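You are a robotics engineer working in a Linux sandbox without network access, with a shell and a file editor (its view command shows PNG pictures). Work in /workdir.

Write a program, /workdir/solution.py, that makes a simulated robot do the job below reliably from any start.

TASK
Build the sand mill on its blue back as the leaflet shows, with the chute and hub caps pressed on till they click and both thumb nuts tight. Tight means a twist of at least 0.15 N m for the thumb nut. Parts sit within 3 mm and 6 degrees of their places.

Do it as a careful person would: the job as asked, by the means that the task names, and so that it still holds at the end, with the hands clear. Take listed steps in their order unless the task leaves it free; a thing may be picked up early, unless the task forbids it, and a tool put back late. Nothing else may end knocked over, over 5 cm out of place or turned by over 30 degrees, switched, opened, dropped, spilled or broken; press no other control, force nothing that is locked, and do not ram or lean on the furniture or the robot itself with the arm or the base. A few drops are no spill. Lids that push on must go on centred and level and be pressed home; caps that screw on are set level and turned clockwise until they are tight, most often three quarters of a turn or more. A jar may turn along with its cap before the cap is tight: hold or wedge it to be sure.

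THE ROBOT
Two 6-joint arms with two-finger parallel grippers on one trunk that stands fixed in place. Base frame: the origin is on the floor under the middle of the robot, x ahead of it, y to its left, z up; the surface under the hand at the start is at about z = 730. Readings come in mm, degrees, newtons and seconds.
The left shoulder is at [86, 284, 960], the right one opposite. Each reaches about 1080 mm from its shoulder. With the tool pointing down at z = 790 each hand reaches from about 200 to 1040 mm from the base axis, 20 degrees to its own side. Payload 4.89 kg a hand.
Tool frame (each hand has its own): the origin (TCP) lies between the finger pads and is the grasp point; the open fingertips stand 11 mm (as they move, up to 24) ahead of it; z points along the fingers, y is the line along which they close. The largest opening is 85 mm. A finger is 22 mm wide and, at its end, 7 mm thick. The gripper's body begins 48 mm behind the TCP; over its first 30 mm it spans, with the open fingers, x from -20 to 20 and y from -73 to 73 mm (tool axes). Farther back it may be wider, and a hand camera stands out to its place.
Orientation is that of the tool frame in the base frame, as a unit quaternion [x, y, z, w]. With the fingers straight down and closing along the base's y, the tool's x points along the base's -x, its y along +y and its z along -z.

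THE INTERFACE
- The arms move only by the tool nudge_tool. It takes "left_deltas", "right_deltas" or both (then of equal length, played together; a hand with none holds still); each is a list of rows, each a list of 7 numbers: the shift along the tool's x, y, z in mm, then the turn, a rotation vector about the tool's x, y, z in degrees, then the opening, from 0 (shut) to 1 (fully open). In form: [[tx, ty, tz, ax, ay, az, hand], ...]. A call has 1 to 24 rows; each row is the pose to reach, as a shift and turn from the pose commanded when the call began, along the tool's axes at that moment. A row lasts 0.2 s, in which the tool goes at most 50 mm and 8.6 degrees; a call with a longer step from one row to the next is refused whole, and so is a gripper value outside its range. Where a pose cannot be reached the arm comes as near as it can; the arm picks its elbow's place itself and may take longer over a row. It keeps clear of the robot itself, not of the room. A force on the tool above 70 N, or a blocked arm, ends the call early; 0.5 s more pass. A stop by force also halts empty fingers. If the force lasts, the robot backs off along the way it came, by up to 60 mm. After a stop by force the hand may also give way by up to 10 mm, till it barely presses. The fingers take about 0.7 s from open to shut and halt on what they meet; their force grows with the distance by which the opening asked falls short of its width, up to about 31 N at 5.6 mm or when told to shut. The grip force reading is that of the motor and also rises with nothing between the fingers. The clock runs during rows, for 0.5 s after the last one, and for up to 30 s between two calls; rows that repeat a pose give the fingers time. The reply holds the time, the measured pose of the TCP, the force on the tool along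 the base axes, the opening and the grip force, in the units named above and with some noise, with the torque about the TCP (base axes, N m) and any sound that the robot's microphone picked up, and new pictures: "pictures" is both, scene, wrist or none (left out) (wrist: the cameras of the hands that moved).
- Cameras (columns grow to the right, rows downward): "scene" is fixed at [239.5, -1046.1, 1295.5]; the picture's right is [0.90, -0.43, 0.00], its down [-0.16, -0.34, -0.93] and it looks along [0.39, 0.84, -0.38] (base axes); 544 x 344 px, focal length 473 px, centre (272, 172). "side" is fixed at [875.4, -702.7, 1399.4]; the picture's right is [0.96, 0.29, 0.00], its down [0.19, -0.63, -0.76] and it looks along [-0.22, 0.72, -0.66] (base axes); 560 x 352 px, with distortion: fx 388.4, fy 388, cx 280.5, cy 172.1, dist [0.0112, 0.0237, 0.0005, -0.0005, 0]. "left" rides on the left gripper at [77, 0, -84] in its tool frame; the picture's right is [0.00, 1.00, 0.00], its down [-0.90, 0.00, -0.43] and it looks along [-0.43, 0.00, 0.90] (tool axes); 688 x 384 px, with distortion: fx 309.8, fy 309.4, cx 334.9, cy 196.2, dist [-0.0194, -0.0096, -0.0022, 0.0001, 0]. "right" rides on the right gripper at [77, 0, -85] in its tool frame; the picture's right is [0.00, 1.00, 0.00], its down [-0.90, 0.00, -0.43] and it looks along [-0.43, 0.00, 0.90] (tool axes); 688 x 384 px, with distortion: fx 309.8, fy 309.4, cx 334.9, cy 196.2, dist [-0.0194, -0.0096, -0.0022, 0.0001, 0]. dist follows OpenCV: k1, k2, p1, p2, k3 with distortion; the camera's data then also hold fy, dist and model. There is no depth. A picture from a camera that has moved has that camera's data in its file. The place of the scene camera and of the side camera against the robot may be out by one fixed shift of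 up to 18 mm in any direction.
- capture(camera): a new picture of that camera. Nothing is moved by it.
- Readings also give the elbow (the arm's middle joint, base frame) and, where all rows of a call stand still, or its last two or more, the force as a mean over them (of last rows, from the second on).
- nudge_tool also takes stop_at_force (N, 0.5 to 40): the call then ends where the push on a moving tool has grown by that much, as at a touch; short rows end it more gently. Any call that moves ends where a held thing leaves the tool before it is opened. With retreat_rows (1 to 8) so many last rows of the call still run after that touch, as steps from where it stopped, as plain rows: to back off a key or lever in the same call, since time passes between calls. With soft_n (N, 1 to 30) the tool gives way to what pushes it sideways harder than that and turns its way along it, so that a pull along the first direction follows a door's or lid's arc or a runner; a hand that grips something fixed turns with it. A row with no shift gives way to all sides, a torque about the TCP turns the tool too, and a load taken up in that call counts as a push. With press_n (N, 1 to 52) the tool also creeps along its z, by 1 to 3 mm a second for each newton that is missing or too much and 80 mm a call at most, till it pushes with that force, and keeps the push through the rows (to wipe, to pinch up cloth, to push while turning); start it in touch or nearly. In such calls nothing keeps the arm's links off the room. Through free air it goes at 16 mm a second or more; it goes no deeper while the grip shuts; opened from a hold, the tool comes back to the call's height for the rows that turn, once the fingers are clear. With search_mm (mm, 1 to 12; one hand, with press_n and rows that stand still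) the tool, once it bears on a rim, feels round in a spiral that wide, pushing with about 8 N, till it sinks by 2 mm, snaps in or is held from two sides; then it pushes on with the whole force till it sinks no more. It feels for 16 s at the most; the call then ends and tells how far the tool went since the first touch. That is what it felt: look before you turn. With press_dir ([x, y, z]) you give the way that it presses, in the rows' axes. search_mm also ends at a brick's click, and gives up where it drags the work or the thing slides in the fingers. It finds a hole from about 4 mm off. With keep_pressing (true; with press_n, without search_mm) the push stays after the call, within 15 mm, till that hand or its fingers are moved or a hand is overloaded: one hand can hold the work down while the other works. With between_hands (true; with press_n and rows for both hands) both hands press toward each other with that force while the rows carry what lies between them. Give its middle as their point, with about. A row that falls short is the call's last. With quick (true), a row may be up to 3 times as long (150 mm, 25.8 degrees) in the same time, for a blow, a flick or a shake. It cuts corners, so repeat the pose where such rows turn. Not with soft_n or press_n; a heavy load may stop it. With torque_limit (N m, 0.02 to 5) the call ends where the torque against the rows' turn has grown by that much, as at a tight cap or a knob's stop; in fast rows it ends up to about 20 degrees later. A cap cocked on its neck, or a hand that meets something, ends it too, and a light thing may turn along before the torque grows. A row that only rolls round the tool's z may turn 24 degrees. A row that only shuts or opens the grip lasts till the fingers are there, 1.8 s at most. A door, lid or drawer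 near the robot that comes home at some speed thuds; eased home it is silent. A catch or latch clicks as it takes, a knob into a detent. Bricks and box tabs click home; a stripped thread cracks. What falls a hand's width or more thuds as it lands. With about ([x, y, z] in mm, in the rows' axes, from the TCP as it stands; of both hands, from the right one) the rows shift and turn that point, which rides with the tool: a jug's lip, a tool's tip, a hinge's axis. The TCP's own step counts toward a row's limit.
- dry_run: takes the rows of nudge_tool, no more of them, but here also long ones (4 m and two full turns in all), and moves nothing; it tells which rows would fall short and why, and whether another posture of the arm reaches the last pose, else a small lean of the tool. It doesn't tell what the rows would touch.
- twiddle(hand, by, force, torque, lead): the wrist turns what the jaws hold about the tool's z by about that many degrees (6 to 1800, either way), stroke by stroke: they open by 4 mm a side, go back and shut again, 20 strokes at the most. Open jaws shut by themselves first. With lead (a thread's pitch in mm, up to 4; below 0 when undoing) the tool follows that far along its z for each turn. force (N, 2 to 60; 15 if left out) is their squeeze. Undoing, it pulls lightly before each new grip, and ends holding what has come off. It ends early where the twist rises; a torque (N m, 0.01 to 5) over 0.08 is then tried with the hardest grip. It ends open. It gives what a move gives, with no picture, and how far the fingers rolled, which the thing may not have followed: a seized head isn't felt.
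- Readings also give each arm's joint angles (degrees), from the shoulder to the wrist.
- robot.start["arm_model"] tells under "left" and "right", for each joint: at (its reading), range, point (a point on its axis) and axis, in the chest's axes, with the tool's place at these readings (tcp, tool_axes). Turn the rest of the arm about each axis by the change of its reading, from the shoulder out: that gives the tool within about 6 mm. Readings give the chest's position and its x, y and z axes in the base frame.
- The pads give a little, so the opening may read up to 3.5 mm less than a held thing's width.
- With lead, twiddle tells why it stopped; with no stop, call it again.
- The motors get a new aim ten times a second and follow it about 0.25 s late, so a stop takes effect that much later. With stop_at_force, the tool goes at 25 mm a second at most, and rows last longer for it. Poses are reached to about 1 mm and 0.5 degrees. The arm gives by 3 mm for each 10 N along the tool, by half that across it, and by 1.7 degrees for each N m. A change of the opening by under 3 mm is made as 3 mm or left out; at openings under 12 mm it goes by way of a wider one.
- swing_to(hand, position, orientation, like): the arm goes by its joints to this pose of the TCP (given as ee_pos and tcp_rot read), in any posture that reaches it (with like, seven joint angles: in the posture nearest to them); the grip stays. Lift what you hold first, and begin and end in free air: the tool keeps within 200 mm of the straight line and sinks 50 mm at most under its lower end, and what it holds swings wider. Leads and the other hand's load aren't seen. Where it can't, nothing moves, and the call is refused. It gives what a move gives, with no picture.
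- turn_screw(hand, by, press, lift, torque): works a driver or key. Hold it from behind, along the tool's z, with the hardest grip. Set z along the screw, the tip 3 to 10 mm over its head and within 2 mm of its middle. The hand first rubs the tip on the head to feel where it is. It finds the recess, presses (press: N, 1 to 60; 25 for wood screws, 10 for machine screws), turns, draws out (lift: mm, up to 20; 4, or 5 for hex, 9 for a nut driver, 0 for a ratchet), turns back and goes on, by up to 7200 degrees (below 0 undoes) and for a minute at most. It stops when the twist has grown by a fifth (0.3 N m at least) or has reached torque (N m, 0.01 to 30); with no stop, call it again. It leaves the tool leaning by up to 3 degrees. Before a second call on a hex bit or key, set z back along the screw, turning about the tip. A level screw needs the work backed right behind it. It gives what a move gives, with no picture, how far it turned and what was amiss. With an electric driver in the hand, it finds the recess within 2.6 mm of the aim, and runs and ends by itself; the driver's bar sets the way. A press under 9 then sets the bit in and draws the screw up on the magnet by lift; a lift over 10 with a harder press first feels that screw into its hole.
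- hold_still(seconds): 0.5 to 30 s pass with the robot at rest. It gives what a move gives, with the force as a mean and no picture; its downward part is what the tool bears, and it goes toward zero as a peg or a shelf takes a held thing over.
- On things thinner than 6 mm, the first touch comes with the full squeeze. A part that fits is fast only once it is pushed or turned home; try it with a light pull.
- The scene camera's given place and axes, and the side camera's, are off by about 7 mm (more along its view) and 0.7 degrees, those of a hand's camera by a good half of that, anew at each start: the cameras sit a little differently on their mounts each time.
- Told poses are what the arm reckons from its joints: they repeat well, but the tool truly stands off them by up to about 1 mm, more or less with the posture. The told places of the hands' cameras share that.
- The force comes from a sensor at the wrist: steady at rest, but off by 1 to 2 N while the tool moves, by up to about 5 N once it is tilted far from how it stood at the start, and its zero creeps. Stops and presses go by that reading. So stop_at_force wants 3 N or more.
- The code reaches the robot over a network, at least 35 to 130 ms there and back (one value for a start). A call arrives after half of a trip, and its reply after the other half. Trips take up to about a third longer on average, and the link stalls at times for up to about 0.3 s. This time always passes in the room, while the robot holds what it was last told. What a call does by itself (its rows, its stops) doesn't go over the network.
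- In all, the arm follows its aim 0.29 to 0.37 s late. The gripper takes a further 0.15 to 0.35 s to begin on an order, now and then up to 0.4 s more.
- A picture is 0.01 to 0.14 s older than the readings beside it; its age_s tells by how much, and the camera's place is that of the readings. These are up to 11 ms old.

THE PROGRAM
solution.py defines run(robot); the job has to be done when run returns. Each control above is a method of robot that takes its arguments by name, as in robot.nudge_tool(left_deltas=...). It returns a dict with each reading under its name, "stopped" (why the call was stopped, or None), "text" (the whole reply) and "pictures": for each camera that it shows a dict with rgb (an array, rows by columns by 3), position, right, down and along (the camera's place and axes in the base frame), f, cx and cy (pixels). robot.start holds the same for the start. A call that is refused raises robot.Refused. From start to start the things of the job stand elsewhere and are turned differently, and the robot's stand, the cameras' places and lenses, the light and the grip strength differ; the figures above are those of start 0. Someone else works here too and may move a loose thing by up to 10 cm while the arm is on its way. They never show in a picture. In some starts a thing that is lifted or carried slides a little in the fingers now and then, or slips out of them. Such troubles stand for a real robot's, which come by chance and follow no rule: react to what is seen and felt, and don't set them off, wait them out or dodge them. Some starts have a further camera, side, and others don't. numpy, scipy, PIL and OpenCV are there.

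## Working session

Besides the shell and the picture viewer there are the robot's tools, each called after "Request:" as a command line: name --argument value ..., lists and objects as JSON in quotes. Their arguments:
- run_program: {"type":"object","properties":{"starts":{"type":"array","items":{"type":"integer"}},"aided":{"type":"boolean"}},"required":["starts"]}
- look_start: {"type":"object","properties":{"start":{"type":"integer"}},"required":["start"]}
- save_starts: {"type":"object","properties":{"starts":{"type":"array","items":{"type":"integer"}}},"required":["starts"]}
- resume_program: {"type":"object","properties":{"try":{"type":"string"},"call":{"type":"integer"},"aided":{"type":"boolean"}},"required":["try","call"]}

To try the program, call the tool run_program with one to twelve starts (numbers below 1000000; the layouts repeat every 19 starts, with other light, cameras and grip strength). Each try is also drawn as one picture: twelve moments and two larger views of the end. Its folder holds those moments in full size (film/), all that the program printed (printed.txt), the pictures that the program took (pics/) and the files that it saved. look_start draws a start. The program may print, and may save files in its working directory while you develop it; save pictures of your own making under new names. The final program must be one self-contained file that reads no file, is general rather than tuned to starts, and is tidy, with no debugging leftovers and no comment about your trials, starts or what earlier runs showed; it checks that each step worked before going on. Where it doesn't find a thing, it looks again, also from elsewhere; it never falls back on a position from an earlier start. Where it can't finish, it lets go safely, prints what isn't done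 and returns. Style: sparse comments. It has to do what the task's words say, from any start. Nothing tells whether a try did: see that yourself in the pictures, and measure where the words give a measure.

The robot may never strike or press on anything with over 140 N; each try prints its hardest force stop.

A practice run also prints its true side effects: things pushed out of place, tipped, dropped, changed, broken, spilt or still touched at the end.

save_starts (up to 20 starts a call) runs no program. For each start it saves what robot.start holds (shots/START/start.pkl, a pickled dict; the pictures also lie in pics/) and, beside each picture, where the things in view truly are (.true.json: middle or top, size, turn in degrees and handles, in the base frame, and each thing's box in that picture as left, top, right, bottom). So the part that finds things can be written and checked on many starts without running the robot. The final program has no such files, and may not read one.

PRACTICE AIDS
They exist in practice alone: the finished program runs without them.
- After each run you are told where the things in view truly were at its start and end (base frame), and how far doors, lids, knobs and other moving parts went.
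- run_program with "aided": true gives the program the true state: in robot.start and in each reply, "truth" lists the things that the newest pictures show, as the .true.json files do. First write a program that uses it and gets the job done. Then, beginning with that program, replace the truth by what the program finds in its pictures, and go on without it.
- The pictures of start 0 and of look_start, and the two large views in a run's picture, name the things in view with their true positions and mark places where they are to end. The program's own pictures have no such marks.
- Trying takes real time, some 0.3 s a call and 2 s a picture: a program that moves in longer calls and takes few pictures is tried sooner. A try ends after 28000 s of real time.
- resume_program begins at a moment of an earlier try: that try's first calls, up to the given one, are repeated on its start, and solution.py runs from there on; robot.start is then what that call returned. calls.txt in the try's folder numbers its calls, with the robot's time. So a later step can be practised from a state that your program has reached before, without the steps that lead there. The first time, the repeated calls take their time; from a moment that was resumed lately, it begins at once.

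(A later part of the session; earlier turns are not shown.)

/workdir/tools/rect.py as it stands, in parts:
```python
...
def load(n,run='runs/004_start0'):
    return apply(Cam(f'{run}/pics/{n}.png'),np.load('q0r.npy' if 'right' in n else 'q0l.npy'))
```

Request:
resume_program --try "010_start2" --call 235 --aided true

```text
start 2: the program ran to its end; ended at 821 s after 111 calls; force stops 0; side effects: none; picture: runs/012_start2/film.png
truly, at the start (base frame, mm): sand mill back middle [741.0, 20.0, 762.0], turned 40.0 degrees; cross bar middle [810.0, -195.0, 748.0], turned -95.0 degrees; steel axle middle [666.0, 395.0, 760.0], turned -86.0 degrees; red paddle wheel middle [847.0, 258.0, 749.0], turned -86.0 degrees; steel axle middle [669.0, 345.0, 760.0], turned -86.0 degrees; yellow paddle wheel middle [860.0, 425.0, 749.0], turned 69.0 degrees; steel axle middle [673.0, 295.0, 760.0], turned -86.0 degrees; green paddle wheel middle [758.0, 366.0, 749.0], turned 168.0 degrees; sand hopper middle [880.0, -324.0, 754.0], turned -95.0 degrees; mill foot middle [810.0, -314.0, 754.0], turned -95.0 degrees; hub cap middle [720.0, 436.0, 740.0], turned -113.0 degrees; hub cap middle [706.0, 277.0, 740.0], turned -139.0 degrees; hub cap middle [683.0, 236.0, 740.0], turned -86.0 degrees; sand chute middle [744.0, -345.0, 751.0], turned -95.0 degrees; thumb nut middle [755.0, -279.0, 741.0], turned -128.0 degrees; thumb nut middle [700.0, -330.0, 741.0], turned -95.0 degrees
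truly, at the end (base frame, mm): sand mill back middle [627.0, 15.0, 762.0], turned 9.0 degrees; cross bar middle [618.0, 4.0, 782.0], turned 9.0 degrees; steel axle middle [633.0, 54.0, 761.0], turned -82.0 degrees; red paddle wheel middle [632.0, 54.0, 758.0], turned -91.0 degrees; steel axle middle [615.0, -1.0, 761.0], turned -81.0 degrees; yellow paddle wheel middle [615.0, -2.0, 758.0], turned 144.0 degrees; steel axle middle [649.0, -49.0, 761.0], turned -81.0 degrees; green paddle wheel middle [649.0, -49.0, 758.0], turned 129.0 degrees; sand hopper middle [612.0, 110.0, 755.0], turned 9.0 degrees; mill foot middle [644.0, -94.0, 755.0], turned 9.0 degrees; hub cap middle [675.0, 42.0, 741.0], turned -38.0 degrees; hub cap middle [651.0, -8.0, 746.0], turned -72.0 degrees; hub cap middle [683.0, 235.0, 740.0], turned -86.0 degrees; sand chute middle [589.0, 45.0, 752.0], turned 8.0 degrees; thumb nut middle [582.0, 97.0, 789.0], turned 168.0 degrees; thumb nut middle [613.0, -95.0, 789.0], turned -83.0 degrees
3] F[-2.6, 2.1, 18.8] T[-0.07, 0.11, 0.01] w0.0 g29.7 
pressed 30 [  1.44   0.3  -42.92   0.08  -0.11  -0.1 ] t773.0 [686.6, 35.8, 770.1] F[-5.4, 3.3, 28.8] T[0.02, 0.21, -0.01] w0.0 g29.6 
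eased t774.8 [685.3, 36.5, 770.6] F[0.4, 0.1, 0.7] T[-0.01, 0.03, 0.0] w0.0 g32.0 
released t777.0 [685.3, 36.5, 770.6] F[0.3, -0.1, 0.2] T[0.03, 0.04, 0.01] w36.0 g0.1 
  fit 7 after back [ 1.23 -0.11  0.    0.    0.   -0.36] 0.18 222
  fit 7 after cap [-0.12  0.02  0.09 -0.01 -0.03  0.  ] 0.17 8
  seat [-1.560e+00 -7.000e-01 -4.232e+01 -1.300e-01  2.000e-02  4.200e-01]
  TRUTH {'name': 'hub cap', 'centre': [675.0, 43.0, 741.0], 'size': [22.0, 22.0, 12.0], 'yaw': -38.0, 'tilt': 0, 'foot_top_z': [735.0, 747.0]}
PLAN hub cap 9.3
  fit 8 look cap [0.45 0.65 0.   0.   0.   0.04] 0.79 102
at grasp err [-0.37  0.22 -0.03  0.13 -0.1   0.02] t790.3 [706.4, 276.5, 761.6] F[0.4, 0.0, -0.1] T[0.01, 0.06, 0.01] w36.0 g0.0 
gripped t792.4 [706.4, 276.5, 761.6] F[0.4, -0.1, -0.2] T[0.02, 0.07, 0.01] w21.6 g39.4 
lifted t795.6 [706.5, 276.0, 885.4] F[-0.2, 0.1, -1.0] T[0.0, -0.03, -0.02] w21.6 g40.0 
  fit 9 hover back [-1.24  0.11  0.    0.    0.    0.56] 0.13 207
  fit 9 hover cap [-0.21  0.23  0.06 -0.04 -0.15  0.01] 0.91 100
  off [-0.33  1.15 -0.34  0.12 -0.05 -0.3 ]
  fit 10 hover back [-0.79  0.01  0.    0.    0.    0.41] 0.13 206
  fit 10 hover cap [-0.   -0.01 -0.01 -0.03 -0.13  0.01] 0.92 100
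  off [ 0.15  0.54 -0.35  0.09 -0.18 -0.13]
lowered [-0.11  0.42  1.75  0.09 -0.18 -0.13] t805.3 [649.2, -8.8, 810.8] F[0.1, -0.5, 1.3] T[0.08, 0.03, 0.01] w21.6 g39.5 stopped in row 9 (left hand): the force on the tool changed by as much as was asked; the commanded pose now lies on the row's line, as far along as th
pressed 10 [ 0.06  0.35  1.65  0.02 -0.33 -0.29] t807.9 [649.2, -8.9, 810.7] F[1.0, -0.5, 8.6] T[-0.03, 0.1, 0.02] w21.6 g39.6 
pressed 20 [ 0.26  0.5   1.35 -0.31 -0.09 -0.13] t810.6 [649.6, -9.1, 810.4] F[-2.6, 1.7, 22.0] T[-0.19, 0.51, -0.04] w21.6 g39.6 
pressed 30 [ 0.91  0.73  1.25 -0.74 -0.25 -0.29] t813.2 [650.2, -9.5, 810.3] F[-5.3, 1.4, 31.9] T[-0.18, 0.76, -0.07] w21.6 g40.0 
eased t815.0 [649.6, -8.1, 810.8] F[0.5, -0.5, 0.0] T[0.11, 0.01, 0.0] w21.6 g39.9 
released t817.0 [649.1, -9.4, 810.6] F[0.2, -0.4, 0.1] T[0.07, 0.03, -0.01] w36.4 g0.0 
  fit 11 after back [-0.14  0.1   0.    0.    0.   -0.12] 0.16 307
  fit 11 after cap [-0.62 -0.56  0.74  0.04 -0.07 -0.  ] 0.15 102
  seat [-1.23  0.55  2.49  0.12  0.11  0.15]
CHECKPOINT caps 111
real 961.7245738506317
```

```bash
cd /workdir; cut -c1-170 runs/012_start2/printed.txt | grep -v 'TRUTH thumb nut .653'
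```

```text
PLAN thumb nut 11.7
  fit 1 look nut [ 0.35  0.58  0.    0.    0.   -0.  ] 0.64 131
at grasp err [ 0.62 -0.36 -0.16  0.    0.11 -0.07] t588.2 [699.9, -330.7, 761.6] F[0.4, -0.3, 1.2] T[0.06, 0.07, 0.01] w39.6 g0.1 
gripped t590.0 [699.9, -330.7, 761.6] F[0.3, -0.5, 1.3] T[0.09, 0.06, 0.01] w26.8 g40.0 
lifted t593.3 [700.5, -330.4, 885.4] F[-0.4, 0.1, 0.3] T[0.0, -0.05, -0.01] w26.8 g39.7 
  fit 2 hover back [ 0.89 -0.3   0.    0.    0.   -0.21] 0.72 424
  fit 2 hover nut [-0.17  0.17 -0.01  0.04 -0.23  0.03] 0.64 131
  off [-0.01 -0.1  -0.31 -0.01 -0.54  0.28]
  fit 3 hover back [-0.09  0.28  0.    0.    0.    0.02] 0.75 425
  fit 3 hover nut [ 0.01  0.   -0.05 -0.08 -0.18  0.  ] 0.63 131
  off [-0.05 -0.21 -0.26 -0.07  0.09  0.26]
lowered [-0.03  0.71  5.84 -0.26  0.35 -0.21] t601.5 [616.0, -96.6, 815.0] F[0.1, -0.6, 1.5] T[0.26, 0.02, 0.0] w26.4 g39.9 stopped in row 9 (right hand): the force on th
stroke 166 25.5 t605.4 [616.0, -96.4, 814.2] F[0.5, -0.7, 13.8] T[-0.04, -0.14, 0.03] w26.4 g39.4 
   TRUTH sand mill back [667.0, 2.0, 762.0] -11.0 0 [730.0, 794.0]
   TRUTH thumb nut [616.0, -96.0, 795.0] 123.0 0 [787.0, 802.0]
  eased t606.8 [615.0, -96.8, 815.0] F[-0.7, 0.3, 0.0] T[-0.13, -0.07, 0.01] w26.4 g39.9 
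  back t614.0 [615.4, -96.8, 814.3] F[-0.1, 0.4, 0.5] T[-0.02, -0.02, 0.0] w38.0 g0.0 
stroke 330 35.2 t621.3 [615.9, -96.2, 813.4] F[-1.5, 0.8, 14.2] T[-0.03, -0.12, 0.03] w26.0 g39.5 
   TRUTH sand mill back [666.0, 2.0, 762.0] -11.0 0 [730.0, 794.0]
   TRUTH thumb nut [652.0, 94.0, 789.0] 148.0 0 [782.0, 797.0]
   TRUTH thumb nut [616.0, -96.0, 794.0] 153.0 0 [786.0, 801.0]
  eased t622.8 [615.5, -96.5, 813.9] F[-0.6, -0.2, 1.2] T[0.0, -0.06, 0.02] w26.0 g40.1 
  back t630.2 [615.1, -96.3, 815.0] F[0.2, -0.2, 0.8] T[0.05, 0.02, -0.01] w38.0 g0.0 
stroke 329 41.3 t638.0 [615.7, -96.2, 813.9] F[-2.1, 0.2, 16.5] T[0.06, 0.07, 0.02] w25.6 g39.5 
   TRUTH sand mill back [666.0, 2.0, 762.0] -11.0 0 [730.0, 794.0]
   TRUTH thumb nut [652.0, 95.0, 789.0] 148.0 0 [782.0, 797.0]
   TRUTH thumb nut [616.0, -96.0, 793.0] -177.0 0 [785.0, 801.0]
  eased t639.6 [615.3, -96.9, 815.2] F[0.0, 0.1, -0.8] T[-0.08, 0.05, 0.02] w25.6 g39.9 
  back t646.8 [615.5, -96.5, 815.0] F[-0.2, -0.1, 1.2] T[0.04, -0.03, -0.01] w38.4 g0.1 
stroke 330 37.9 t654.4 [616.0, -96.3, 814.1] F[0.1, 0.7, 14.0] T[-0.11, -0.09, 0.01] w25.2 g40.2 
   TRUTH sand mill back [666.0, 2.0, 762.0] -11.0 0 [730.0, 794.0]
   TRUTH thumb nut [651.0, 94.0, 789.0] 148.0 0 [782.0, 797.0]
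   TRUTH thumb nut [616.0, -96.0, 792.0] -147.0 0 [785.0, 800.0]
  eased t655.8 [615.4, -96.8, 814.9] F[-0.5, -0.1, 1.1] T[-0.08, -0.03, 0.0] w25.2 g39.9 
  back t662.8 [615.5, -96.6, 814.4] F[0.0, -0.4, 1.3] T[0.09, 0.0, 0.0] w38.0 g0.1 
stroke 330 40.7 t670.4 [615.8, -96.3, 813.2] F[-1.2, 0.3, 13.7] T[0.19, 0.04, 0.02] w25.6 g39.8 
   TRUTH sand mill back [665.0, 2.0, 762.0] -11.0 0 [730.0, 794.0]
   TRUTH thumb nut [651.0, 95.0, 789.0] 148.0 0 [782.0, 797.0]
   TRUTH thumb nut [615.0, -96.0, 791.0] -114.0 0 [784.0, 799.0]
  eased t672.0 [615.3, -97.0, 813.6] F[-0.2, 0.1, 0.8] T[-0.02, -0.01, 0.01] w25.6 g40.1 
  back t679.0 [615.4, -96.8, 814.3] F[-0.3, -0.3, 0.6] T[0.07, -0.03, -0.01] w38.4 g0.0 
stroke 329 43.4 t687.3 [615.8, -96.4, 813.0] F[-0.8, -2.2, 14.0] T[0.01, 0.03, 0.01] w26.0 g39.8 
   TRUTH sand mill back [666.0, 2.0, 762.0] -11.0 0 [730.0, 794.0]
   TRUTH thumb nut [651.0, 94.0, 789.0] 148.0 0 [782.0, 797.0]
   TRUTH thumb nut [616.0, -96.0, 790.0] -82.0 0 [783.0, 798.0]
  eased t688.7 [615.6, -97.2, 813.5] F[-0.8, -0.6, 0.7] T[0.03, -0.08, 0.0] w26.0 g39.8 
  back t695.8 [615.3, -96.2, 814.7] F[0.0, 0.1, 1.3] T[0.0, 0.0, -0.01] w37.6 g0.1 
stroke 330 58.9 t703.2 [615.8, -96.4, 813.6] F[-3.8, -1.7, 14.7] T[-0.05, -0.14, 0.03] w26.4 g39.7 
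   TRUTH sand mill back [666.0, 2.0, 762.0] -11.0 0 [730.0, 794.0]
   TRUTH thumb nut [651.0, 95.0, 789.0] 148.0 0 [782.0, 797.0]
   TRUTH thumb nut [616.0, -96.0, 789.0] -52.0 0 [782.0, 797.0]
  eased t704.7 [615.1, -96.8, 814.2] F[-0.5, 0.1, 1.5] T[-0.12, -0.01, 0.01] w26.4 g40.0 
  back t711.8 [615.5, -96.5, 815.1] F[0.3, -0.2, 1.0] T[0.05, 0.04, 0.0] w38.0 g0.0 
stroke 30 22.9 t716.1 [615.6, -96.5, 815.1] F[-0.5, 0.2, 3.1] T[0.07, 0.03, 0.24] w26.4 g39.9 stopped in row 3 (right hand): the torque grew by the amount asked; the comm
   TRUTH sand mill back [646.0, 10.0, 762.0] 0.0 0 [730.0, 794.0]
   TRUTH thumb nut [615.0, 98.0, 789.0] 159.0 0 [782.0, 797.0]
   TRUTH thumb nut [615.0, -96.0, 789.0] -82.0 0 [782.0, 797.0]
slow -132.4 t719.8 [616.3, -96.4, 814.7] F[-4.9, -2.4, 21.0] T[-0.07, 0.09, 0.16] w26.4 g39.5 
   TRUTH sand mill back [639.0, 12.0, 762.0] 4.0 0 [730.0, 794.0]
   TRUTH thumb nut [602.0, 98.0, 789.0] 163.0 0 [782.0, 797.0]
   TRUTH thumb nut [616.0, -96.0, 789.0] -83.0 0 [782.0, 797.0]
slow -124.2 t723.4 [616.8, -96.3, 813.5] F[-0.6, -0.8, 18.5] T[0.04, 0.02, 0.12] w26.0 g39.7 
   TRUTH sand mill back [640.0, 12.0, 762.0] 4.0 0 [730.0, 794.0]
   TRUTH thumb nut [602.0, 98.0, 789.0] 163.0 0 [782.0, 797.0]
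   TRUTH thumb nut [616.0, -96.0, 789.0] -84.0 0 [782.0, 797.0]
slow -116.3 t727.1 [616.8, -96.2, 812.5] F[-1.5, -0.7, 20.4] T[-0.03, 0.01, 0.07] w25.2 g39.4 
   TRUTH sand mill back [640.0, 12.0, 762.0] 4.0 0 [730.0, 794.0]
   TRUTH thumb nut [602.0, 98.0, 789.0] 163.0 0 [782.0, 797.0]
   TRUTH thumb nut [616.0, -96.0, 789.0] -84.0 0 [782.0, 797.0]
slow -108.5 t730.7 [616.8, -96.3, 811.7] F[-1.3, -0.5, 18.5] T[-0.09, -0.1, 0.14] w25.2 g40.2 
   TRUTH sand mill back [640.0, 12.0, 762.0] 4.0 0 [730.0, 794.0]
   TRUTH thumb nut [603.0, 98.0, 789.0] 163.0 0 [782.0, 797.0]
   TRUTH thumb nut [616.0, -95.0, 789.0] -88.0 0 [782.0, 797.0]
CHECKPOINT nuts 75
PLAN hub cap 5.3
  fit 4 look cap [ 0.38 -0.45  0.    0.    0.    0.01] 0.97 103
at grasp err [-0.08  0.97 -4.03 -0.46 -0.03 -0.22] t749.1 [719.4, 436.8, 765.6] F[-1.2, 0.5, 9.6] T[0.32, 0.11, 0.02] w36.8 g1.5 
gripped t751.1 [720.0, 438.1, 767.8] F[-3.1, 5.8, 12.9] T[0.22, 0.03, -0.03] w21.6 g40.0 
lifted t754.3 [719.0, 436.3, 885.8] F[-0.2, -0.2, -1.0] T[0.03, -0.03, -0.02] w21.6 g40.0 
  fit 5 hover back [-0.4   0.    0.    0.    0.    0.07] 0.13 212
  fit 5 hover cap [-0.19  0.38  0.07  0.   -0.01 -0.  ] 0.05 43
  off [ 0.    0.46 -0.12  0.02 -0.15 -0.23]
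  fit 6 hover back [-0.27 -0.01  0.    0.    0.   -0.04] 0.08 212
  fit 6 hover cap [ 0.03 -0.    0.   -0.07 -0.05 -0.  ] 0.07 42
  off [ 0.24  0.6  -0.02 -0.05 -0.2   0.39]
lowered [ 0.28 -0.01 -2.91 -0.11  0.16 -0.1 ] t765.0 [685.7, 36.3, 810.1] F[-0.1, 0.2, 0.2] T[-0.03, -0.01, 0.0] w0.0 g32.3 
pressed 10 [-3.600e-01 -4.000e-02 -4.121e+01 -1.100e-01  1.600e-01  6.000e-02] t767.6 [685.2, 36.7, 771.8] F[-0.2, 0.2, 0.5] T[-0.02, -0.02, 0.0] w0.0 g32.7 
pressed 20 [  0.77   0.14 -42.72  -0.05  -0.2   -0.1 ] t770.2 [686.0, 36.2, 770.3] F[-2.6, 2.1, 18.8] T[-0.07, 0.11, 0.01] w0.0 g29.7 
pressed 30 [  1.44   0.3  -42.92   0.08  -0.11  -0.1 ] t773.0 [686.6, 35.8, 770.1] F[-5.4, 3.3, 28.8] T[0.02, 0.21, -0.01] w0.0 g29.6 
eased t774.8 [685.3, 36.5, 770.6] F[0.4, 0.1, 0.7] T[-0.01, 0.03, 0.0] w0.0 g32.0 
released t777.0 [685.3, 36.5, 770.6] F[0.3, -0.1, 0.2] T[0.03, 0.04, 0.01] w36.0 g0.1 
  fit 7 after back [ 1.23 -0.11  0.    0.    0.   -0.36] 0.18 222
  fit 7 after cap [-0.12  0.02  0.09 -0.01 -0.03  0.  ] 0.17 8
  seat [-1.560e+00 -7.000e-01 -4.232e+01 -1.300e-01  2.000e-02  4.200e-01]
  TRUTH {'name': 'hub cap', 'centre': [675.0, 43.0, 741.0], 'size': [22.0, 22.0, 12.0], 'yaw': -38.0, 'tilt': 0, 'foot_top_z': [735.0, 747.0]}
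PLAN hub cap 9.3
  fit 8 look cap [0.45 0.65 0.   0.   0.   0.04] 0.79 102
at grasp err [-0.37  0.22 -0.03  0.13 -0.1   0.02] t790.3 [706.4, 276.5, 761.6] F[0.4, 0.0, -0.1] T[0.01, 0.06, 0.01] w36.0 g0.0 
gripped t792.4 [706.4, 276.5, 761.6] F[0.4, -0.1, -0.2] T[0.02, 0.07, 0.01] w21.6 g39.4 
lifted t795.6 [706.5, 276.0, 885.4] F[-0.2, 0.1, -1.0] T[0.0, -0.03, -0.02] w21.6 g40.0 
  fit 9 hover back [-1.24  0.11  0.    0.    0.    0.56] 0.13 207
  fit 9 hover cap [-0.21  0.23  0.06 -0.04 -0.15  0.01] 0.91 100
  off [-0.33  1.15 -0.34  0.12 -0.05 -0.3 ]
  fit 10 hover back [-0.79  0.01  0.    0.    0.    0.41] 0.13 206
  fit 10 hover cap [-0.   -0.01 -0.01 -0.03 -0.13  0.01] 0.92 100
  off [ 0.15  0.54 -0.35  0.09 -0.18 -0.13]
lowered [-0.11  0.42  1.75  0.09 -0.18 -0.13] t805.3 [649.2, -8.8, 810.8] F[0.1, -0.5, 1.3] T[0.08, 0.03, 0.01] w21.6 g39.5 stopped in row 9 (left hand): the force on the
pressed 10 [ 0.06  0.35  1.65  0.02 -0.33 -0.29] t807.9 [649.2, -8.9, 810.7] F[1.0, -0.5, 8.6] T[-0.03, 0.1, 0.02] w21.6 g39.6 
pressed 20 [ 0.26  0.5   1.35 -0.31 -0.09 -0.13] t810.6 [649.6, -9.1, 810.4] F[-2.6, 1.7, 22.0] T[-0.19, 0.51, -0.04] w21.6 g39.6 
pressed 30 [ 0.91  0.73  1.25 -0.74 -0.25 -0.29] t813.2 [650.2, -9.5, 810.3] F[-5.3, 1.4, 31.9] T[-0.18, 0.76, -0.07] w21.6 g40.0 
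eased t815.0 [649.6, -8.1, 810.8] F[0.5, -0.5, 0.0] T[0.11, 0.01, 0.0] w21.6 g39.9 
released t817.0 [649.1, -9.4, 810.6] F[0.2, -0.4, 0.1] T[0.07, 0.03, -0.01] w36.4 g0.0 
  fit 11 after back [-0.14  0.1   0.    0.    0.   -0.12] 0.16 307
  fit 11 after cap [-0.62 -0.56  0.74  0.04 -0.07 -0.  ] 0.15 102
  seat [-1.23  0.55  2.49  0.12  0.11  0.15]
CHECKPOINT caps 111
real 961.7245738506317
```

```bash
cd /workdir && python3 - <<'E'
import pickle,numpy as np,cv2
np.set_printoptions(suppress=True,linewidth=200,precision=2)
l=pickle.load(open('runs/012_start2/log.pkl','rb')); ims=[]
for i in range(49,73):
    n,k,o=l[i]
    print(i,{a:(np.array(b)[-1].round(1).tolist(),len(b)) if 'deltas' in a else b for a,b in k.items() if a not in('press_dir','pictures')},o['time'],o['right_ee_pos'],o['right_joint angles'][-1],o['right_contact_force'],o['right_torque'],o['right_gripper_width'],[x for x in o['text'].split('\n') if 'heard' in x])
    if o.get('pictures'): ims.append(o['pictures']['right']['rgb'][...,::-1])
cv2.imwrite('v/s.png',np.vstack([np.hstack(ims[i:i+3]) for i in (0,3)]))
E
```

```text
49 {'right_deltas': ([-0.0, -0.0, -7.3, -0.0, -0.0, -0.0, 0.0], 3)} 688.7 [615.6, -97.2, 813.5] 164.8 [-0.8, -0.6, 0.7] [0.03, -0.08, 0.0] 26.0 []
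50 {'right_deltas': ([0.0, 0.0, 0.0, 0.0, 0.0, 0.0, 0.4], 3)} 690.5 [615.6, -96.7, 814.3] 164.8 [0.1, -0.1, 1.0] [0.04, 0.02, -0.01] 37.6 []
51 {'right_deltas': ([0.0, -0.0, -0.6, 0.0, 0.0, 0.0, 0.4], 2)} 691.8 [615.6, -96.7, 814.3] 164.8 [-0.3, -0.1, 0.6] [0.05, -0.04, -0.01] 37.6 []
52 {'right_deltas': ([0.0, 0.0, 0.0, -0.0, -0.0, 30.2, 0.4], 16)} 695.8 [615.3, -96.2, 814.7] -165.2 [0.0, 0.1, 1.3] [0.0, 0.0, -0.01] 37.6 []
53 {'right_deltas': ([0.0, 0.0, 0.0, 0.0, 0.0, 0.0, 0.0], 3)} 697.6 [615.2, -96.2, 814.7] -165.2 [-0.1, 0.1, 1.5] [-0.01, -0.01, -0.01] 26.4 []
54 {'right_deltas': ([0.0, 0.0, 0.0, 0.0, 0.0, 0.0, 0.0], 2), 'press_n': 15} 698.9 [615.3, -96.2, 814.6] -165.2 [-3.1, -1.2, 15.0] [-0.07, 0.11, 0.0] 26.4 []
55 {'right_deltas': ([0.0, 0.0, 0.0, 0.0, 0.0, -29.8, 0.0], 16), 'press_n': 15, 'torque_limit': 0.12} 703.2 [615.8, -96.4, 813.6] 164.8 [-3.8, -1.7, 14.7] [-0.05, -0.14, 0.03] 26.4 []
56 {'right_deltas': ([0.0, -0.1, -7.6, 0.0, 0.0, -0.0, 0.0], 3)} 704.7 [615.1, -96.8, 814.2] 164.9 [-0.5, 0.1, 1.5] [-0.12, -0.01, 0.01] 26.4 []
57 {'right_deltas': ([0.0, 0.0, 0.0, 0.0, 0.0, 0.0, 0.4], 3)} 706.5 [615.4, -96.7, 815.1] 164.9 [-0.3, -0.1, 0.7] [0.04, -0.04, -0.02] 38.0 []
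58 {'right_deltas': ([-0.0, 0.0, 0.1, 0.0, -0.0, -0.0, 0.4], 2)} 707.8 [615.4, -96.7, 815.1] 164.9 [-0.4, 0.2, 0.9] [0.0, -0.05, -0.01] 38.0 []
59 {'right_deltas': ([0.0, 0.0, 0.0, -0.0, -0.0, 30.1, 0.4], 16)} 711.8 [615.5, -96.5, 815.1] -164.8 [0.3, -0.2, 1.0] [0.05, 0.04, 0.0] 38.0 []
60 {'right_deltas': ([0.0, 0.0, 0.0, 0.0, 0.0, 0.0, 0.0], 3)} 713.6 [615.5, -96.5, 815.2] -164.7 [-0.1, -0.3, 1.3] [0.04, 0.0, -0.01] 26.4 []
61 {'right_deltas': ([0.0, 0.0, 0.0, 0.0, 0.0, 0.0, 0.0], 2), 'press_n': 15} 714.9 [615.6, -96.4, 815.1] -164.8 [-3.3, -1.8, 14.6] [0.02, 0.07, 0.0] 26.4 []
62 {'right_deltas': ([0.0, 0.0, 0.0, 0.0, 0.0, -30.3, 0.0], 16), 'press_n': 15, 'torque_limit': 0.12} 716.1 [615.6, -96.5, 815.1] -134.9 [-0.5, 0.2, 3.1] [0.07, 0.03, 0.24] 26.4 []
63 {'right_deltas': ([0.0, 0.0, 0.0, 0.0, 0.0, 0.0, 0.0], 2), 'press_n': 20} 717.4 [615.8, -96.5, 815.0] -139.8 [-5.2, -2.1, 21.2] [-0.02, 0.1, -0.04] 26.4 []
64 {'right_deltas': ([0.0, 0.0, 0.0, 0.0, 0.0, 8.0, 0.0], 8), 'press_n': 20} 719.8 [616.3, -96.4, 814.7] -132.4 [-4.9, -2.4, 21.0] [-0.07, 0.09, 0.16] 26.4 []
65 {'right_deltas': ([0.0, 0.0, 0.0, 0.0, 0.0, 0.0, 0.0], 2), 'press_n': 20} 721.0 [616.5, -96.4, 814.7] -132.3 [-2.6, 0.8, 18.9] [-0.1, 0.12, 0.09] 26.4 []
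66 {'right_deltas': ([0.0, 0.0, 0.0, -0.0, 0.0, 8.0, 0.0], 8), 'press_n': 20} 723.4 [616.8, -96.3, 813.5] -124.2 [-0.6, -0.8, 18.5] [0.04, 0.02, 0.12] 26.0 []
67 {'right_deltas': ([0.0, 0.0, 0.0, 0.0, 0.0, 0.0, 0.0], 2), 'press_n': 20} 724.7 [616.8, -96.3, 813.5] -124.1 [-1.1, -0.6, 20.9] [-0.04, 0.05, 0.09] 26.0 []
68 {'right_deltas': ([0.0, 0.0, 0.0, -0.0, -0.0, 8.0, 0.0], 8), 'press_n': 20} 727.1 [616.8, -96.2, 812.5] -116.3 [-1.5, -0.7, 20.4] [-0.03, 0.01, 0.07] 25.2 []
69 {'right_deltas': ([0.0, 0.0, 0.0, 0.0, 0.0, 0.0, 0.0], 2), 'press_n': 20} 728.3 [616.8, -96.2, 812.5] -116.3 [-1.4, -0.4, 20.4] [-0.06, -0.01, 0.07] 25.2 []
70 {'right_deltas': ([0.0, 0.0, 0.0, -0.0, 0.0, 8.0, 0.0], 8), 'press_n': 20} 730.7 [616.8, -96.3, 811.7] -108.5 [-1.3, -0.5, 18.5] [-0.09, -0.1, 0.14] 25.2 []
71 {'right_deltas': ([-0.1, 0.0, -10.0, 0.0, 0.0, -0.0, 0.0], 4)} 732.4 [615.3, -96.6, 812.3] -108.1 [0.2, 0.4, 1.0] [-0.06, -0.03, -0.02] 25.2 []
72 {'right_deltas': ([0.0, 0.0, 0.0, 0.0, 0.0, 0.0, 0.4], 3)} 734.2 [615.4, -96.7, 813.1] -108.1 [0.0, 0.2, 0.5] [0.0, 0.02, -0.01] 38.4 []
```

View /workdir/v/s.png

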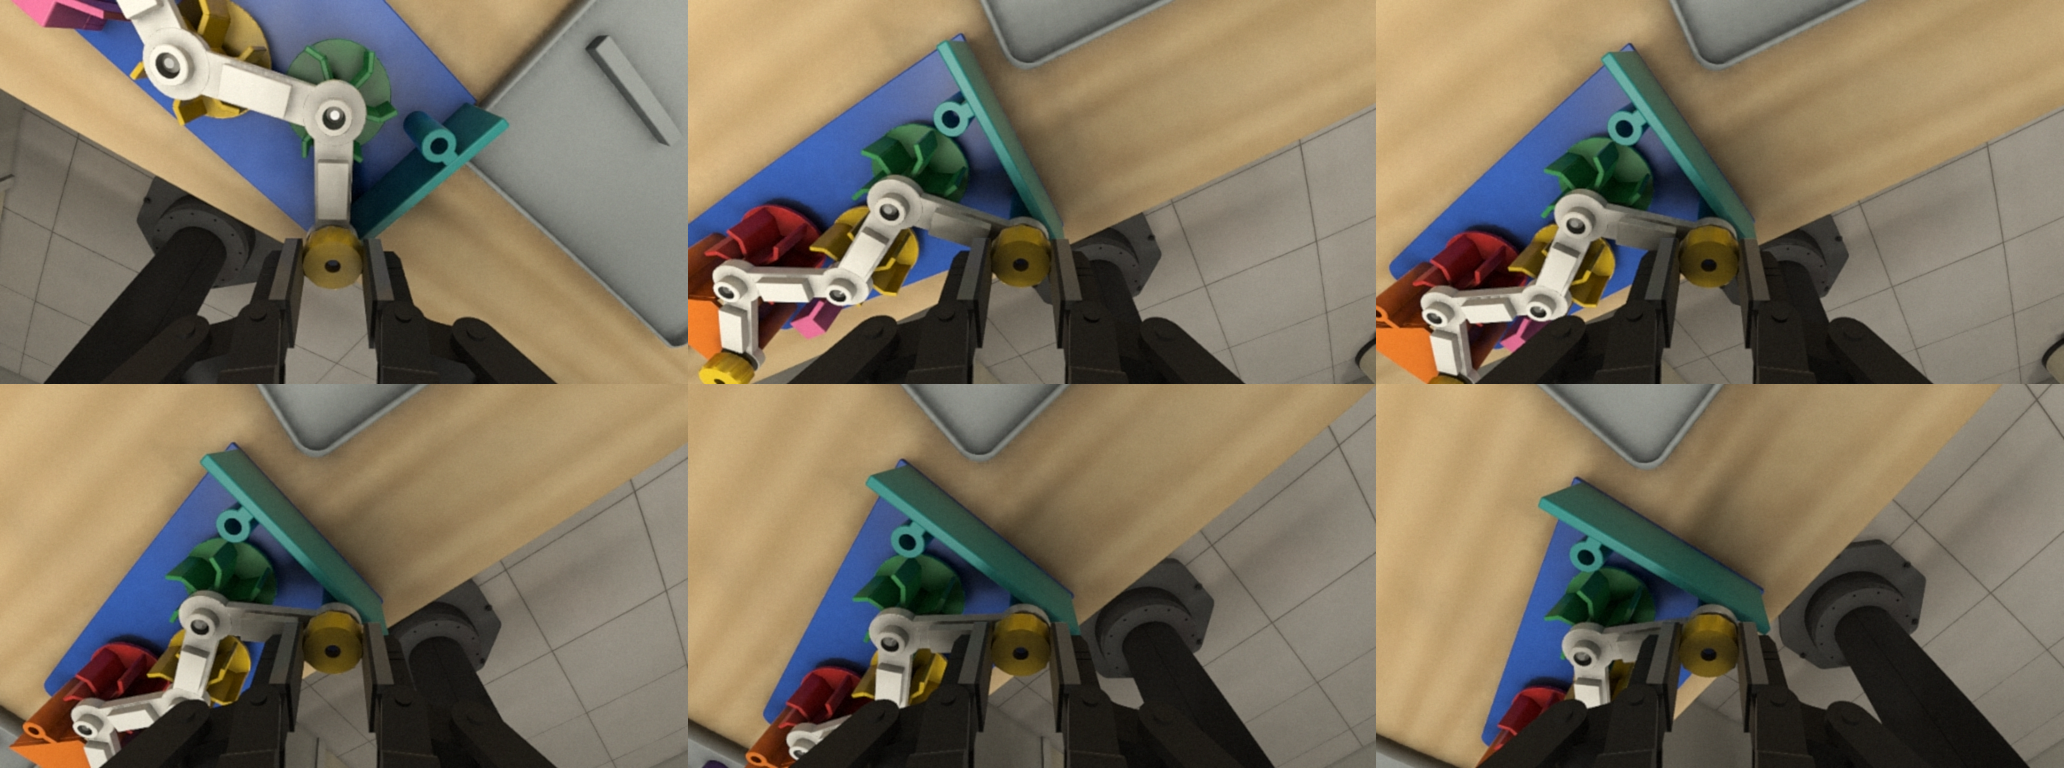

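```bash
cd /workdir && ls && ls src tools && wc -l src/*.py tools/*.py
```

```text
__pycache__
dim.pkl
pics
q0l.npy
q0r.npy
runs
shots
solution.py
src
start0
tab.txt
tools
v
src:
10_geom.py
20_parts.py
30_fit.py
50_arm.py

tools:
ba.py
base.py
cam.py
dimfit.py
exp2.py
exp3.py
explore1.py
fingfit.py
logger.py
m3.py
m4.py
mk.sh
models_dev.py
reach.py
rect.py
sheet.py
tab.py
track.py
  206 src/10_geom.py
   69 src/20_parts.py
  180 src/30_fit.py
  174 src/50_arm.py
   40 tools/ba.py
   34 tools/base.py
   27 tools/cam.py
   84 tools/dimfit.py
   91 tools/exp2.py
  160 tools/exp3.py
   35 tools/explore1.py
   18 tools/fingfit.py
   11 tools/logger.py
   33 tools/m3.py
   38 tools/m4.py
   47 tools/models_dev.py
   27 tools/reach.py
   13 tools/rect.py
   11 tools/sheet.py
   12 tools/tab.py
   22 tools/track.py
 1332 total
```

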